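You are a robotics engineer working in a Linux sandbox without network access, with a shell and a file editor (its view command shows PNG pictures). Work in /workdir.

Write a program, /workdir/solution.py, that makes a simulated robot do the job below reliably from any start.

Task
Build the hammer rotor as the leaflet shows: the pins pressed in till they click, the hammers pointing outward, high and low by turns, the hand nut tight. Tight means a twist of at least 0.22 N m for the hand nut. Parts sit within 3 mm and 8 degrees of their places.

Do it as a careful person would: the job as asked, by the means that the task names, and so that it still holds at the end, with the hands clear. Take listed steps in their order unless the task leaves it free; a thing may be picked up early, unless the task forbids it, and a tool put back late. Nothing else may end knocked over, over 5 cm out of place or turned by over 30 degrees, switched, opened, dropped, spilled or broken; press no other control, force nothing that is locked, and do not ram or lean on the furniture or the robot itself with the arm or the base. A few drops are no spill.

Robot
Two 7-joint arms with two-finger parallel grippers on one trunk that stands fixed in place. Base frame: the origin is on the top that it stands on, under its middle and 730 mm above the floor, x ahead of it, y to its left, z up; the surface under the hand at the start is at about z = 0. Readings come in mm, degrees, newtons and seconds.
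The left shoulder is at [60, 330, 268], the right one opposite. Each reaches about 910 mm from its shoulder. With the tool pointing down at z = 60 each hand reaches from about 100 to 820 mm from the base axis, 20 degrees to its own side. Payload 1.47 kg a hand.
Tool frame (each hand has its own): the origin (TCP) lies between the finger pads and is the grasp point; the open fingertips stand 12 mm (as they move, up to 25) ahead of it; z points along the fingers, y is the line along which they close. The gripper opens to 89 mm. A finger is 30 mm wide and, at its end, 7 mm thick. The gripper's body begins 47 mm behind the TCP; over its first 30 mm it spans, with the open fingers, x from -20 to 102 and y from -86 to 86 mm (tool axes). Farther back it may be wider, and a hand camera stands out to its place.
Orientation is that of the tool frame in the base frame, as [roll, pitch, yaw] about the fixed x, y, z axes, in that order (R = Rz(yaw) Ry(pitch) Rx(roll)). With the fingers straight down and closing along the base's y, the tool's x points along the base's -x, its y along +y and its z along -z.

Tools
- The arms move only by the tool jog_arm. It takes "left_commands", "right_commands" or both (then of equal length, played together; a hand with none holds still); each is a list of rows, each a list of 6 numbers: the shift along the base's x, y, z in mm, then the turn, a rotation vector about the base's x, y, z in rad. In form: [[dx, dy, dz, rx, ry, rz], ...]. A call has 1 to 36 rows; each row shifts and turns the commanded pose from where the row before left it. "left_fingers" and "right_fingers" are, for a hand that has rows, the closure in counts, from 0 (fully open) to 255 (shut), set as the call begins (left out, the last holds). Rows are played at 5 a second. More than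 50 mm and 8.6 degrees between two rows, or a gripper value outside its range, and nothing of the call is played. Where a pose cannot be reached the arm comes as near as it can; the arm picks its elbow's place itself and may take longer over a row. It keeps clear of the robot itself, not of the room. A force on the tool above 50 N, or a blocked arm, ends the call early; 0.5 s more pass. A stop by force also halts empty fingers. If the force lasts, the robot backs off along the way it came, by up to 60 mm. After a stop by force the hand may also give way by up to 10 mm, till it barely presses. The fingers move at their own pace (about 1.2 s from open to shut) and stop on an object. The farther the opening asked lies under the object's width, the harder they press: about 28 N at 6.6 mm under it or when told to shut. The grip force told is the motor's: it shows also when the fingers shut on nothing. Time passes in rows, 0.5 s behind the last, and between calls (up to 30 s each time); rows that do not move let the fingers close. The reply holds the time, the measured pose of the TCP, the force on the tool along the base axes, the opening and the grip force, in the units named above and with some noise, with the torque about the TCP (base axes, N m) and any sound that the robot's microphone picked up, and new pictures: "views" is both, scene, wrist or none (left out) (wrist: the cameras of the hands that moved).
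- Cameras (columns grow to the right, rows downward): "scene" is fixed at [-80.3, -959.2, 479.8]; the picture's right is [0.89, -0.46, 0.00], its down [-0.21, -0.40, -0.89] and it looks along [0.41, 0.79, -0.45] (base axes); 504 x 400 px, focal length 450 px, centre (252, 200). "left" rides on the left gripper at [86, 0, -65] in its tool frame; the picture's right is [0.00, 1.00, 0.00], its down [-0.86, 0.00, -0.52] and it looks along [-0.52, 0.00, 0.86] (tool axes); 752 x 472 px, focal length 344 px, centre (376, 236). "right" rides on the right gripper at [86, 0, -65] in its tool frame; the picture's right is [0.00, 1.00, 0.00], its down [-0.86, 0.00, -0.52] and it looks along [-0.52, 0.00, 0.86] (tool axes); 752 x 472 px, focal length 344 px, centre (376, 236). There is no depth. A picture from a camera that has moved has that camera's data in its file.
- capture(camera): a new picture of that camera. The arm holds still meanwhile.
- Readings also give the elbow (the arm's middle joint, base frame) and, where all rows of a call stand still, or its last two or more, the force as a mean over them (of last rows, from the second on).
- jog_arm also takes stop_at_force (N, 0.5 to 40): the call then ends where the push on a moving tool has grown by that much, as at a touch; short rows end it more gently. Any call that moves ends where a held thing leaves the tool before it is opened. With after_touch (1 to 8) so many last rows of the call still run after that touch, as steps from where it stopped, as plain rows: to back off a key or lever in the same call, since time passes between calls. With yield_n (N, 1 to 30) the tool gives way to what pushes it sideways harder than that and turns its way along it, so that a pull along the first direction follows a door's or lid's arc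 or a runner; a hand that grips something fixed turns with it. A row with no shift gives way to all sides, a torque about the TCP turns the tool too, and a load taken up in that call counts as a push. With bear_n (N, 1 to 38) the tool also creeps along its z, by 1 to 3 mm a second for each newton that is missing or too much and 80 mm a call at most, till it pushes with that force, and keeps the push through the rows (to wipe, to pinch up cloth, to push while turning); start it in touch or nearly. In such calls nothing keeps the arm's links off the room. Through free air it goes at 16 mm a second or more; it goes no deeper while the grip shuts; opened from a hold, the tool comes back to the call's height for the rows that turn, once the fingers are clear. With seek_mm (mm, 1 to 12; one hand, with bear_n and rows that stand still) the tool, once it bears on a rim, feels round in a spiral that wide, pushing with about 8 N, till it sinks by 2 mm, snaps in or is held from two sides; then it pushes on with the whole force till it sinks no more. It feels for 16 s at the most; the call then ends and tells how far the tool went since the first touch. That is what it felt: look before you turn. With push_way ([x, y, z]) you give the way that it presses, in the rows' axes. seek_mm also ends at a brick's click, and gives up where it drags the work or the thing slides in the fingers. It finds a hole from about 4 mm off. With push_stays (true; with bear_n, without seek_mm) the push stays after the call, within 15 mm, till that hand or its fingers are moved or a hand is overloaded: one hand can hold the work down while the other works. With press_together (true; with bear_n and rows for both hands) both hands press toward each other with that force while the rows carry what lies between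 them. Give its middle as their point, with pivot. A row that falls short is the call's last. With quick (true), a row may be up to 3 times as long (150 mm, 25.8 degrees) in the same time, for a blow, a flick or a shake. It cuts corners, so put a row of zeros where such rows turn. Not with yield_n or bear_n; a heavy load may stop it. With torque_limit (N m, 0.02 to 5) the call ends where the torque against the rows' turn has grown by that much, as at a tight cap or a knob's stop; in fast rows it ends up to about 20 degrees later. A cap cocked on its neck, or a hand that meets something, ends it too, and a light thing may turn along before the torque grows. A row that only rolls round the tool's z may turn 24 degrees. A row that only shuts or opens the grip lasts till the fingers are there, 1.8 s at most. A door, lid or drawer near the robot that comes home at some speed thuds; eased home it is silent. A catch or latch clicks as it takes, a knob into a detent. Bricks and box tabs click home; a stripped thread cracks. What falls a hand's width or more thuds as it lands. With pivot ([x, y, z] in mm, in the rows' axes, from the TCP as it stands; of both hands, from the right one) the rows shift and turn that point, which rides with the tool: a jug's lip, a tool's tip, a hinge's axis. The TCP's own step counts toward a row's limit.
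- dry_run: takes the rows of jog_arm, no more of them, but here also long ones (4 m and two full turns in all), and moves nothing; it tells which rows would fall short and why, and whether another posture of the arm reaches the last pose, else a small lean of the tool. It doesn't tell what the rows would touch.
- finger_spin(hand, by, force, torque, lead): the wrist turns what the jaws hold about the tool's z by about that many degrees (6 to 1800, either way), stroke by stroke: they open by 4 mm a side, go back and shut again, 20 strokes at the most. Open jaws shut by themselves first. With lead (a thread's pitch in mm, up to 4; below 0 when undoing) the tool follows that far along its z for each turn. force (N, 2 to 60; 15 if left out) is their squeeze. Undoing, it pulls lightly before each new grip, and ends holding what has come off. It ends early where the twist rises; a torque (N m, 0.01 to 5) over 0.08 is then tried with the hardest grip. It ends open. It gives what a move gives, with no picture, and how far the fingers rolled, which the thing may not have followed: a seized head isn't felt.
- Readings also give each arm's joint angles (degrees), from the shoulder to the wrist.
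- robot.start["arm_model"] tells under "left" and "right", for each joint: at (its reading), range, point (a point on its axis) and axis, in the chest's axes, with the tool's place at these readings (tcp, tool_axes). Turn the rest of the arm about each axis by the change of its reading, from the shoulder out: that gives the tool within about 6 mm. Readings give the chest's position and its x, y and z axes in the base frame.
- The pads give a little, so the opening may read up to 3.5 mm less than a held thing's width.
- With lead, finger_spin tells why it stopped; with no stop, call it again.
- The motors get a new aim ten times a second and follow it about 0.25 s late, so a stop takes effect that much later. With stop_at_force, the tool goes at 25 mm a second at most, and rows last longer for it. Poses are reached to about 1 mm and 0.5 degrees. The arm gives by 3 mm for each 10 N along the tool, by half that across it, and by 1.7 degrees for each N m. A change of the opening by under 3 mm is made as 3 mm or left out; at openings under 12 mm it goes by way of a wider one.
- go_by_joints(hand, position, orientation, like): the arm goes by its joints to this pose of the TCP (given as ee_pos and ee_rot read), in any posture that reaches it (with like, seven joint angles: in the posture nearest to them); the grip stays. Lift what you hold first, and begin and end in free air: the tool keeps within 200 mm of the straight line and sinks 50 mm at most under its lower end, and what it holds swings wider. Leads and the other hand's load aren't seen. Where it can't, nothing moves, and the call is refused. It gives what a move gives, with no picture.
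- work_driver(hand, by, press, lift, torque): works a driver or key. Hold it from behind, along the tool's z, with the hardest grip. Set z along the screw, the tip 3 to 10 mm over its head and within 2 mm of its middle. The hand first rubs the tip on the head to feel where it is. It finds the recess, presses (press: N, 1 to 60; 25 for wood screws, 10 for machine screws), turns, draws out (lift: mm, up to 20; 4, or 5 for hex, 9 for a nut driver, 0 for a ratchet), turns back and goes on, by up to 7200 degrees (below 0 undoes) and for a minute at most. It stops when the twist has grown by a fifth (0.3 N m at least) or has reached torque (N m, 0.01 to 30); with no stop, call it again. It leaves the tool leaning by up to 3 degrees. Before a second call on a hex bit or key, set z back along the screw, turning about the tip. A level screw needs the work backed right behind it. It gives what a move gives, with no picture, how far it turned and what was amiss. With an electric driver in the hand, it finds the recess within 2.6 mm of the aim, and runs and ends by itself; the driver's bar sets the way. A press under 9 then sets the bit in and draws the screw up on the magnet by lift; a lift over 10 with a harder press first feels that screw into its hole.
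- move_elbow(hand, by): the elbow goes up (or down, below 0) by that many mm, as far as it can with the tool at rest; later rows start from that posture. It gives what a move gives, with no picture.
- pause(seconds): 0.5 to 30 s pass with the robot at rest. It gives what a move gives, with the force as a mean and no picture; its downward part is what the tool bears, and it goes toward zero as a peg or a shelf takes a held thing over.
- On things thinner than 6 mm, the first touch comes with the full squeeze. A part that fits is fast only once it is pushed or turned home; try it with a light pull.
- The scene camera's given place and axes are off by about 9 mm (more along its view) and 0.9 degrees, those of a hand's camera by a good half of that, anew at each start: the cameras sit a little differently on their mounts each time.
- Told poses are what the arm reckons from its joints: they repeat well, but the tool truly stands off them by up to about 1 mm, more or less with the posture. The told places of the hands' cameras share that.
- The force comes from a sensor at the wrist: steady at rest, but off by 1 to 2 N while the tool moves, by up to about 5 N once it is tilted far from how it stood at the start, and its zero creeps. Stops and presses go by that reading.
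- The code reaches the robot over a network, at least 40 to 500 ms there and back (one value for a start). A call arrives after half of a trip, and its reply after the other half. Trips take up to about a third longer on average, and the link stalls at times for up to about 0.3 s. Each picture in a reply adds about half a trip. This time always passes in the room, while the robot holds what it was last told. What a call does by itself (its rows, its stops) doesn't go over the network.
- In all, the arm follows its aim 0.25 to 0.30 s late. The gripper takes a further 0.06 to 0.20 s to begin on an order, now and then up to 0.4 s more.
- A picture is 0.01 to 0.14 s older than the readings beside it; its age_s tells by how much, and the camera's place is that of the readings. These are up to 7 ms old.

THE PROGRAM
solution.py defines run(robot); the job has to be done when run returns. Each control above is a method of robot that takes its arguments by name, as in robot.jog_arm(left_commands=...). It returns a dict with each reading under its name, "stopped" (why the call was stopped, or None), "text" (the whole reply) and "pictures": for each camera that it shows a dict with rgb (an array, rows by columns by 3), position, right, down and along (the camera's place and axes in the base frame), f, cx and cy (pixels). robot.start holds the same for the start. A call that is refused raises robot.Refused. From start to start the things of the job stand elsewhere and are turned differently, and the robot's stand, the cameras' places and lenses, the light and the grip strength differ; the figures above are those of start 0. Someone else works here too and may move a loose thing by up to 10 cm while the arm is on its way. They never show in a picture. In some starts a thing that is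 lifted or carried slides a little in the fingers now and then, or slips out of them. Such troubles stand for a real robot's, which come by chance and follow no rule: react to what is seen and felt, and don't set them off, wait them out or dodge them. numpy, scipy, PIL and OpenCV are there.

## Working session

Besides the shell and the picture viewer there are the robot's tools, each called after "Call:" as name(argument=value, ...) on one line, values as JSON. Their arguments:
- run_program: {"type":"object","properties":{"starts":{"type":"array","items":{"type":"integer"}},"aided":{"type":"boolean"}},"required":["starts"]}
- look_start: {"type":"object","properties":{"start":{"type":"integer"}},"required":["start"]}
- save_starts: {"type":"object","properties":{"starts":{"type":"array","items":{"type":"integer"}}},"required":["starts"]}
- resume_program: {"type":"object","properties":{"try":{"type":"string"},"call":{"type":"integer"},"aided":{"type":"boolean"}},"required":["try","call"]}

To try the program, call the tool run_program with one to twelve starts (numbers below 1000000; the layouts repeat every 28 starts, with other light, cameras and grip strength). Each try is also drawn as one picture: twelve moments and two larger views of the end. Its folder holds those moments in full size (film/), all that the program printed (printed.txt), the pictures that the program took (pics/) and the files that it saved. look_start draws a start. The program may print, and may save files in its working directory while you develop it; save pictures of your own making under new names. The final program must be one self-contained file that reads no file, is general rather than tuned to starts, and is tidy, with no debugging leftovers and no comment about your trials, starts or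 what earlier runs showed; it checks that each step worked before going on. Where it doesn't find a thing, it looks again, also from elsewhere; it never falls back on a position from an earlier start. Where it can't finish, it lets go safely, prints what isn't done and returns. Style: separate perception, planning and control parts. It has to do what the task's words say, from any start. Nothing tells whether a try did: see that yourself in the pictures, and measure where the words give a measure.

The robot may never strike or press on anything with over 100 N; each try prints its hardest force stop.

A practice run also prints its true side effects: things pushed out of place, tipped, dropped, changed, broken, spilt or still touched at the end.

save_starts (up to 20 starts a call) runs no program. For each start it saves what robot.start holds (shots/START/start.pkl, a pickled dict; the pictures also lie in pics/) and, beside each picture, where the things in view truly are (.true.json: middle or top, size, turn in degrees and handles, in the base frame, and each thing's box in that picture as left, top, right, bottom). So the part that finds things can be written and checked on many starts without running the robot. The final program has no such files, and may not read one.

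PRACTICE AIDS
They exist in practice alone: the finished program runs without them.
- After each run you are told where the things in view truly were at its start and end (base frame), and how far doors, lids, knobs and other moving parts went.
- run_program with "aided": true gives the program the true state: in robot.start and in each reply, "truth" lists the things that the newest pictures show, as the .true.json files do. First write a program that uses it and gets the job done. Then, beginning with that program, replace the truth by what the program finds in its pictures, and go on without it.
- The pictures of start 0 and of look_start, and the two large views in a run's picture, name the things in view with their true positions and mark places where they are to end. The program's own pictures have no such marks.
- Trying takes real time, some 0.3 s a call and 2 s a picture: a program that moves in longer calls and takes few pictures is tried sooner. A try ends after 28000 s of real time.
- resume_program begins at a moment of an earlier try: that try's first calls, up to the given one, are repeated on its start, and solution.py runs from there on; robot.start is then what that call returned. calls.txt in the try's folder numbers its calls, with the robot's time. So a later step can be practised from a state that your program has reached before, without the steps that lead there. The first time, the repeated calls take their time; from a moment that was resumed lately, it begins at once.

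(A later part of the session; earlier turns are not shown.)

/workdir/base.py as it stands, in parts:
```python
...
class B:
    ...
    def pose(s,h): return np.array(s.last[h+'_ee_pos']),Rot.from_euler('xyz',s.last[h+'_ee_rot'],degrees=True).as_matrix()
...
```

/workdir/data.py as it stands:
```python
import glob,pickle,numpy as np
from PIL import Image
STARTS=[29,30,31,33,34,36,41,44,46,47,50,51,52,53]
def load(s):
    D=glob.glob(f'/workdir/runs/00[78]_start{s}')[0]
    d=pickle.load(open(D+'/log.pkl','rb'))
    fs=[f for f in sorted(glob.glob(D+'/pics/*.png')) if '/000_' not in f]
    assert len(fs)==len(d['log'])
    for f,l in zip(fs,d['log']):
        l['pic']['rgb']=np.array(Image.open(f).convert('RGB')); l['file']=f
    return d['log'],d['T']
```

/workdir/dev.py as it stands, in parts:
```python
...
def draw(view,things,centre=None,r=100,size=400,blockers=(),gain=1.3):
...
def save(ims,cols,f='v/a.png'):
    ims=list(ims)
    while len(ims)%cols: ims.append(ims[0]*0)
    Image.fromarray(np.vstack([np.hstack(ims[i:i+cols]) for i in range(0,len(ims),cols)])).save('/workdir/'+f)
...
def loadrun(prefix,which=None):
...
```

```bash
cd /workdir; cat src/50_job.py
```

```text
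# ======================================================================================
# The job: looking round, and building the rotor step by step
# ======================================================================================

TABLE = ((0, -800), (960, 800))
ATTEMPTS = 8


class Lookout:
    """Keeps the world up to date by taking the hand cameras to where they see it."""

    def __init__(self, crew):
        self.crew, self.world = crew, crew.world

    def survey(self, second_look=False):
        return [view for hand in sorted(self.crew.hands, key=lambda hand: hand.parked)
                for view in self.crew.look_from(hand, survey_poses(hand.kinematics, second_look))]

    def look_round(self, hand, point, distance=300, count=3, skew=0):
        return self.crew.look_from(hand, plan_views(self.world, hand.kinematics, point, distance, count, skew=skew))

    def calibrate(self, hand):
        """Finds the true mount of a hand camera from views of the bare hub."""
        rotor = self.world.rotor
        for _ in range(3):
            point = rotor.pose.p + 40 * UP
            views = self.look_round(hand, point, 350, 2, 25) + self.look_round(hand, point, 225, 3, -25)
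            if len(views) >= 3 and (pose := calibrate(views, rotor.pose)):
                rotor.pose = pose
                return
            rotor.pose = find_hub(views[-2:]) or rotor.pose
        raise Mishap(f"the {hand.side} camera does not see the hub well")

    def get_bearings(self):
        world = self.world
        for hand in self.crew.hands:
            self.crew.unwind(hand)
        views = self.survey()
        if not (hub := find_hub(views) or find_hub(self.survey(second_look=True))):
            raise Mishap("the rotor hub is not to be seen")
        world.rotor = Thing(world.rotor_shape(), hub)
        world.fixtures = world.body + find_fixtures(Survey(views, *TABLE))
        for hand in sorted(self.crew.hands, key=lambda hand: hand.parked):
            self.calibrate(hand)
        self.take_stock(views if length(world.rotor.pose.p - hub.p) < 30 else self.survey())

    def take_stock(self, views):
        """Finds everything in the views, and looks again from elsewhere if something is missing."""
        self.read_table(views)
        if any(map(self.world.missing, PART_COUNTS)):
            self.read_table(views + self.survey(second_look=True))

    def read_table(self, views):
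        world = self.world
        survey = Survey(views, *TABLE)
        world.table = survey.table
        world.fixtures = max(world.body + find_fixtures(survey), world.fixtures, key=len)
        if (fit := find_rotor(survey, world.rotor)).quality > SEEN:
            world.rotor.pose = fit.pose
        known, world.parts = world.parts, []
        wanted = {shape: world.missing(shape) for shape in PART_COUNTS}
        world.parts = find_parts(survey, world.things(), wanted, known, world.doubts)

    def rotor_is_there(self, views, blockers=()):
        """Corrects the rotor's pose from the views; False if they do not show it about there."""
        fit = track(views, self.world.rotor, blockers)
        if fit.quality > SEEN and fit.points > 100:
            self.world.rotor.pose = fit.pose
            return True
        return False

    def look_for_rotor(self, hand):
        """Finds the rotor, and how its hammers point, from several sides; returns those views."""
        rotor = self.world.rotor
        views = self.look_round(hand, rotor.pose.p + 40 * UP, 310)
        corners = rotor.pose.p[:2] - 200, rotor.pose.p[:2] + 200
        if not views or (fit := find_rotor(Survey(views, *corners), rotor)).quality < SEEN:
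            raise Mishap("the rotor is not where it was")
        rotor.pose = fit.pose
        for seat in [seat for seat in self.world.mounted if seat.shape is HAMMER]:
            self.is_seated(views, seat)
        return views

    def is_seated(self, views, seat, least=SEEN):
        """Whether the views show a part on that seat; if so, it counts as part of the rotor from now on."""
        fit = find_seated(views, Thing(seat.shape, seat.pose), self.world.rotor_without(seat))
        place = swung(seat.pose, wrap(fit.pose.yaw - seat.pose.yaw), 4) if seat.shape is HAMMER else seat.pose
        off = fit.pose.p - place.p
        if fit.quality < least or length(off[:2]) > 3 or not -3 < off[2] < 3.5 + NUT_TRAVEL * (seat.shape is NUT):
            return False
        self.world.mount(seat, {HAMMER: fit.pose, NUT: seat.pose.raised(off[2])}.get(seat.shape, seat.pose))
        return True

    def check_seat(self, hand, seat):
        """Makes sure, from where the hand is or else from all round, that a part sits on its seat."""
        views = [hand.look()]
        if not (self.rotor_is_there(views, [Thing(seat.shape, self.world.rotor.pose @ seat.pose)])
                and self.is_seated(views, seat) and seat not in self.world.askew()):
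            if not self.is_seated(self.look_for_rotor(hand), seat):
                raise Mishap("it is not to be seen on its seat")


class Job:
    def __init__(self, robot):
        self.crew = Crew(robot)
        self.hands, self.world = self.crew.hands, self.crew.world
        self.lookout = Lookout(self.crew)
        self.seats = [seat for step in leaflet_steps() for seat in step]
        self.clicked = set()
        self.tight = False

    def take(self, hand, part, grasp):
        """Picks up a part from over it; False if it has moved, so that the grasp must be planned anew."""
        fit = track([hand.look()], part, self.world.things([part]))
        tool = fit.pose @ part.pose.inverse() @ grasp.tool
        try:
            if fit.quality < SEEN:
                raise Mishap(f"the {part.shape.name} is not where it was")
            part.pose = fit.pose
            if length(tool.p - grasp.tool.p) > 3.5:
                return False
            reach_in(hand, tool)
            if part.shape is WASHER and self.world.floor_gap(Thing(hand_shape(grasp.width), tool.raised(-3))) < 0:
                if not hand.feel_to(tool.raised(-7), 3, 6):
                    hand.move(tool)
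            close_on(hand, grasp.width)
        except Mishap:
            self.world.doubts.append(part.pose.p)
            self.world.failed_grasps.append((hand, grasp.tool))
            hand.move(grasp.hover)
            raise
        self.world.parts.remove(part)
        place = hand.pose.into((tool @ grasp.inhand).p) * [1, 0, 1]
        hand.load, hand.load_width = Thing(part.shape, Pose(place, grasp.inhand.R)), grasp.width
        if not hand.move(hand.aim.raised(LIFT), 8) or not hand.load:
            raise Mishap(f"the {part.shape.name} did not come up in the fingers")
        return True

    def set_down(self, hand):
        """Puts the load on a free spot, upright if the grasp allows it."""
        load = hand.load
        for tool in plan_set_down(self.world, hand.kinematics, load, hand.load_width, hand.aim):
            if self.crew.go(hand, tool.raised(LIFT), onward=[tool]):
                if load.shape is PIN and (tool @ load.pose).tilt < 45:
                    lower_onto(hand, tool, SOCKETS.top - BOARD_TOP, 6)
                else:
                    hand.feel_to(tool.raised(-4), 4, 12)
                release(hand, 40)
                pose = squared(side_up(load.shape, tool @ load.pose))
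                pose = pose.raised(support_heights(pose.p, self.world.fixtures) - lowest(load.shape, pose))
                self.world.parts.append(Thing(load.shape, pose))
                return
        raise Mishap(f"there is no room to set the {load.shape.name} down")

    def push_free(self, part):
        """Pushes a part that cannot be taken as it lies with the shut fingertips; False if no hand can."""
        for hand, start, end in itertools.islice(plan_push(self.world, self.hands, part), 8):
            if self.crew.go(hand, drawn_back(start), 0, [start, end]):
                if not hand.feel_to(start, 5):
                    hand.feel_to(end, 5, 12)
                hand.move(drawn_back(hand.aim))
                self.world.doubts.append(part.pose.p)
                return True
        return False

    def swing_aside(self, part):
        """Swings a hammer away from a part that lies under or beside it; False if there is none to swing."""
        for seat in [seat for seat in self.world.mounted if seat.shape is HAMMER and seat not in self.world.askew(30)]:
            hammer = Thing(HAMMER, self.world.rotor.pose @ self.world.mounted[seat])
            away = -np.sign(hammer.pose.into(part.pose.p)[1])
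            if gap(part, [hammer], 35) < 35 and any(self.swing_hammer(seat, away * angle) for angle in (75, 50)):
                return True
        return False

    def go_to_part(self, seat, parts):
        """Takes a hand over the handiest of the parts for a seat, or else over a part that is in the way of one.

        A part that has fallen at the rotor comes first, before it is walled in.
        Returns the hand, the part, the grasp, and whether that grasp takes the part straight to the seat; or None.
        """
        world = self.world
        in_the_way = sorted((other for other in world.parts if other not in parts and gap(other, parts, 40) < 40),
                            key=lambda other: gap(other, parts, 40))
        at_rotor = [part for part in parts if length(part.pose.p - world.rotor.pose.p) < 115]
        for suits, part in dict.fromkeys([*itertools.product((True, False), at_rotor),
                                          *itertools.product((True, False), parts),
                                          *itertools.product((False,), in_the_way)]):
            plans = plan_fetch(world, self.hands, part, seat) if suits else plan_restage(world, self.hands, part)
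            for hand, grasp in plans:
                if self.crew.go(hand, grasp.hover, grasp.opening, grasp.in_and_out):
                    return hand, part, grasp, suits
                world.failed_grasps.append((hand, grasp.tool))
        world.failed_grasps.clear()
        return None

    def fetch(self, seat):
        """Returns a hand that holds a part for the seat; a part that lies badly is first set down better."""
        world = self.world
        for _ in range(7):
            parts = sorted(world.loose(seat.shape),
                           key=lambda part: part.pose.tilt + length(part.pose.p - world.rotor.pose.p) / 100)
            if plan := self.go_to_part(seat, parts):
                hand, part, grasp, suits = plan
                if self.take(hand, part, grasp):
                    if suits:
                        return hand
                    self.set_down(hand)
            elif not any(map(self.swing_aside, parts)):
                if any(map(self.push_free, parts)):
                    raise Mishap(f"a {seat.shape.name} had to be pushed into the open")
                world.doubts += [part.pose.p for part in parts]
                raise Mishap(f"no {seat.shape.name} {'can be reached' if parts else 'is to be seen'}")
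        raise Mishap(f"no {seat.shape.name} could be taken the right way up")

    def line_up(self, hand, seat):
        """Brings the load over its seat by sight; returns the tool pose that seats it, and the lean of its pin."""
        world = self.world
        for _ in range(4):
            load = hand.load
            spin = load and choose_spin(world, hand.kinematics, seat, load.pose, hand.angles[6])
            planned = spin is not None and tool_at_seat(world, seat, spin, load.pose)
            if not planned or not self.crew.go(hand, over_seat(planned, seat), onward=[planned]):
                raise Mishap("the hand cannot bring it to its seat")
            view = hand.look()
            fit = find_load(view, load, [world.rotor])
            if not hand.load or fit.quality < SEEN:
                raise Mishap("it does not lie in the fingers as it did")
            load.pose = fit.pose
            if not self.lookout.rotor_is_there([view], hand.held()):
                self.lookout.look_for_rotor(hand)
            elif length(((tool := tool_at_seat(world, seat, spin, load.pose)).p - planned.p)[:2]) < 3:
                return tool, pin_lean(view, world.rotor, *hand.held())
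        raise Mishap("the part and its seat do not stay in line")

    def put_on(self, hand, seat):
        """Lowers the load onto its seat and lets go of it there."""
        rest, enough = {NUT: (NUT_TRAVEL, 1.6), PIN: (4, 4)}.get(seat.shape, (0, 6))
        for _ in range(3):
            tool, lean = self.line_up(hand, seat)
            if lower_onto(hand, tool.raised(rest), entry_height(seat) - rest, enough, lean) or not hand.load:
                break
            hand.feel_to(hand.aim.at_height(over_seat(tool, seat).p[2]), 12, 25)
        else:
            raise Mishap("it does not go onto its seat")
        if hand.load and seat.shape is PIN:
            self.press_pin(hand, seat, (9, 12, 15))
        if hand.load and seat.shape is NUT:
            self.start_thread(hand)
        release(hand, max(140 - hand.pose.p[2], 35))

    def press_pin(self, hand, seat, forces):
        """Presses on the pin that the hand holds or touches, until it clicks."""
        centre = hand.held()[0].pose.p if hand.load else hand.aim.p
        ends = [free_turn(self.world, hand.kinematics, hand.aim.raised(3), hand.opening, centre, most)
                for most in (20, -20)]
        twist_in(hand, centre, ends, forces)
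        if hand.heard_click:
            self.clicked.add(seat)

    def start_thread(self, hand):
        """Turns the held nut about the shaft as far as the wrist allows, so that its thread catches."""
        centre = self.world.rotor.pose.p
        end = free_turn(self.world, hand.kinematics, hand.aim, hand.opening, centre, -200)
        hand.play([turned(hand.aim, centre, angle).raised(NUT_PITCH * angle / 360)
                   for angle in np.linspace(0, end, int(-end / 8) + 2)], torque_limit=0.15)

    def fill(self, seat):
        if seat not in self.world.mounted:
            self.point_hammers()
            hand = self.fetch(seat)
            self.put_on(hand, seat)
            self.lookout.check_seat(hand, seat)
        if seat.shape is PIN and seat not in self.clicked:
            self.press_home(seat)

    def press_home(self, seat):
        """Presses with the shut fingertips on a pin that stands in its hole but has not clicked."""
        top = self.world.rotor.pose.out(seat.pose.p + PIN.top * UP)
        for hand, turned_by in itertools.product(self.crew.nearest_first(top), (0, 60, -60, 120, -120)):
            tool = Pose(top + fingertip(0) * UP, about_z(hand.kinematics.bearing(top) + 180 + turned_by) @ FINGERS_DOWN)
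            has_room = gap(Thing(hand_shape(0), tool), self.world.fixtures) > 15
            if has_room and self.crew.go(hand, tool.raised(50), 0, [tool]):
                before, hand.heard_click = self.world.rotor.pose, False
                if not self.lookout.rotor_is_there([hand.look()]):
                    raise Mishap("the rotor is not where it was")
                tool = self.world.rotor.pose @ before.inverse() @ tool
                if hand.feel_to(tool.raised(-5), 6) and hand.above(tool) > -2:
                    self.press_pin(hand, seat, (18, 28, 36))
                hand.move(tool.raised(50))
                break
        if seat not in self.clicked:
            raise Mishap("it does not click home")

    def point_hammers(self):
        """Swings each hammer that has turned on its pin outward again."""
        for _ in range(8):
            if not any(map(self.swing_hammer, self.world.askew())):
                break

    def swing_hammer(self, seat, goal=0.0):
        """Guides a hammer between the fingers to an angle off outward, and looks; False if no hand gets there."""
        width = GRIPS[HAMMER][0]
        for hand in self.crew.nearest_first(self.world.rotor.pose.p):
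            arc = plan_swing(self.world, hand.kinematics, seat, goal)
            if arc and self.crew.go(hand, arc[0].at_height(150), width + 14, [arc[0], arc[-1]]):
                if not hand.feel_to(arc[0], 5, 25):
                    hand.set_opening(width + 2)
                    hand.play(arc[1:], stop_at_force=8)
                    hand.set_opening(width + 14)
                hand.move(hand.aim.at_height(150))
                self.lookout.look_for_rotor(hand)
                return True
        return False

    def tighten(self, seat):
        """Screws the nut down until it withstands the twist, and looks whether it lies on the washer."""
        world = self.world
        for hand in self.crew.nearest_first(world.rotor.pose.p):
            tool, stroke = plan_stroke(world, hand.kinematics, world.rotor.pose @ world.mounted[seat])
            onward = [screwed(tool, angle) for angle in np.linspace(0, stroke, 4)]
            if stroke >= 70 and self.crew.go(hand, tool.raised(35), GRIPS[NUT][0] + 14, onward):
                break
        else:
            raise Mishap("no hand can turn it")
        before = world.rotor.pose
        if not self.lookout.rotor_is_there([hand.look()]):
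            raise Mishap("the rotor is not where it was")
        tool = tool.shifted(world.rotor.pose.p - before.p)
        reach_in(hand, tool)
        twist = screw_down(hand, stroke, world.mounted[seat].p[2] - seat.pose.p[2] + 3)
        hand.move(hand.aim.raised(35))
        world.mount(seat, seat.pose)
        views = self.lookout.look_for_rotor(hand)
        if not self.lookout.is_seated(views, seat) or world.mounted[seat].p[2] > seat.pose.p[2] + 2.5:
            raise Mishap("it does not lie on the washer")
        if twist < TIGHT:
            raise Mishap(f"it withstood only {twist:.2f} N m")
        self.tight = True
        print(f"The hand nut withstood {twist:.2f} N m.")

    def finish(self, seat):
        if not self.tight:
            self.tighten(seat)
        else:
            self.lookout.look_for_rotor(self.crew.nearest_first(self.world.rotor.pose.p)[0])
        self.point_hammers()
        if self.world.askew(7.5):
            raise Mishap("a hammer does not point outward")

    def recover(self, seat):
        """Frees the hands and looks at everything afresh, closely where the trouble was."""
        hand = min(self.hands, key=lambda hand: hand.parked)
        place = (hand.pose @ upright(0, 0, fingertip(hand.opening))).at_height(20).p
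        back_off(hand)
        if hand.load:
            self.set_down(hand)
        views = self.lookout.look_round(hand, place)
        if (seat not in self.world.mounted and length((place - self.world.rotor.pose.out(seat.pose.p))[:2]) < 30
                and self.lookout.rotor_is_there(views) and self.lookout.is_seated(views, seat, CLEARLY_SEEN)):
            return
        with suppress(Mishap):
            views += self.lookout.look_for_rotor(hand)
        self.lookout.take_stock(views + self.lookout.survey())

    def persist(self, label, step, seat=None):
        """Does a step, and after a mishap tries it again; the work at a seat from a fresh look at things."""
        for attempt in range(ATTEMPTS):
            try:
                if attempt and seat:
                    self.recover(seat)
                return step(seat) if seat else step()
            except Mishap as mishap:
                print(f"{label}: {mishap}")
        raise Mishap(f"Gave up at: {label}")

    def build(self):
        self.persist("first look", self.lookout.get_bearings)
        for seat in self.seats:
            self.persist(seat.label, self.fill, seat)
        self.persist("tightening the hand nut", self.finish, self.seats[-1])

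    def clear_hands(self):
        """Lets go of anything held where it cannot fall, and takes the arms out of the way."""
        for hand in self.hands:
            with suppress(Mishap):
                back_off(hand)
                if hand.load:
                    self.set_down(hand)
            with suppress(Mishap):
                if hand.load:
                    hand.feel_to(hand.aim.at_height(0), 4, 25)
                    release(hand, 40)
                self.crew.park(hand)

    def undone(self):
        return ([f"{seat.label} is not on the rotor" for seat in self.seats if seat not in self.world.mounted]
                + [f"{seat.label} has not clicked" for seat in self.world.mounted
                   if seat.shape is PIN and seat not in self.clicked]
                + [f"{seat.label} does not point outward" for seat in self.world.askew(7.5)]
                + ["the hand nut is not tight"] * (not self.tight))


def run(robot):
    job = Job(robot)
    try:
        job.build()
        print("The rotor is built.")
    except Mishap as mishap:
        print(mishap, *job.undone(), sep="\nNot done: ")
    finally:
        job.clear_hands()
```

```bash
cd /workdir; grep "'views'" runs/032_start300/log.txt | awk '{print $1}' | tr '\n' ' ' | cut -c1-700; cat > t47.py <<'E'
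from dev import *
import sys
calls=[int(a) for a in sys.argv[2:]]
V=loadrun(sys.argv[1],calls)
ims=[]
for n in calls:
    v=V[n]; c=v.rotor.pose.p+[0,0,40]
    ims.append(draw(v,[],c,130,500))
save(ims,3)
E
```

```text
7 10 13 16 19 22 25 28 34 37 40 43 46 49 52 55 59 62 65 68 71 77 80 83 86 89 95 101 108 111 119 122 125 128 131 134 137 141 144 147 150 153 156 159 164 168 171 174 177 180 183 186 191 197 202 207 219 222 225 228 231 234 237 241 244 247 250 253 256 259 264 268 271 274 277 280 283 286 291 297 302 307 319 322 325 328 331 334 337 341 344 347 350 353 356 359 364 368 371 374 377 380 383 386 391 397 402 407 419 422 425 428 431 434 437 441 444 447 450 453 456 459 464 468 471 474 477 480 483 486 491 497 502 507 519 522 525 528 531 534 537 541 544 547 550 553 556 559 564 568 571 574 577 580 583 586 591 597 602 607 619 622 625 628 631 634 637 641 644 647 650 653 656 659 664 668 671 674 677 680 683 686 
```

```bash
cd /workdir; python3 t47.py 032_start300 119 122 125 197 619 622 697 702 707
```

```text
(no output)
```

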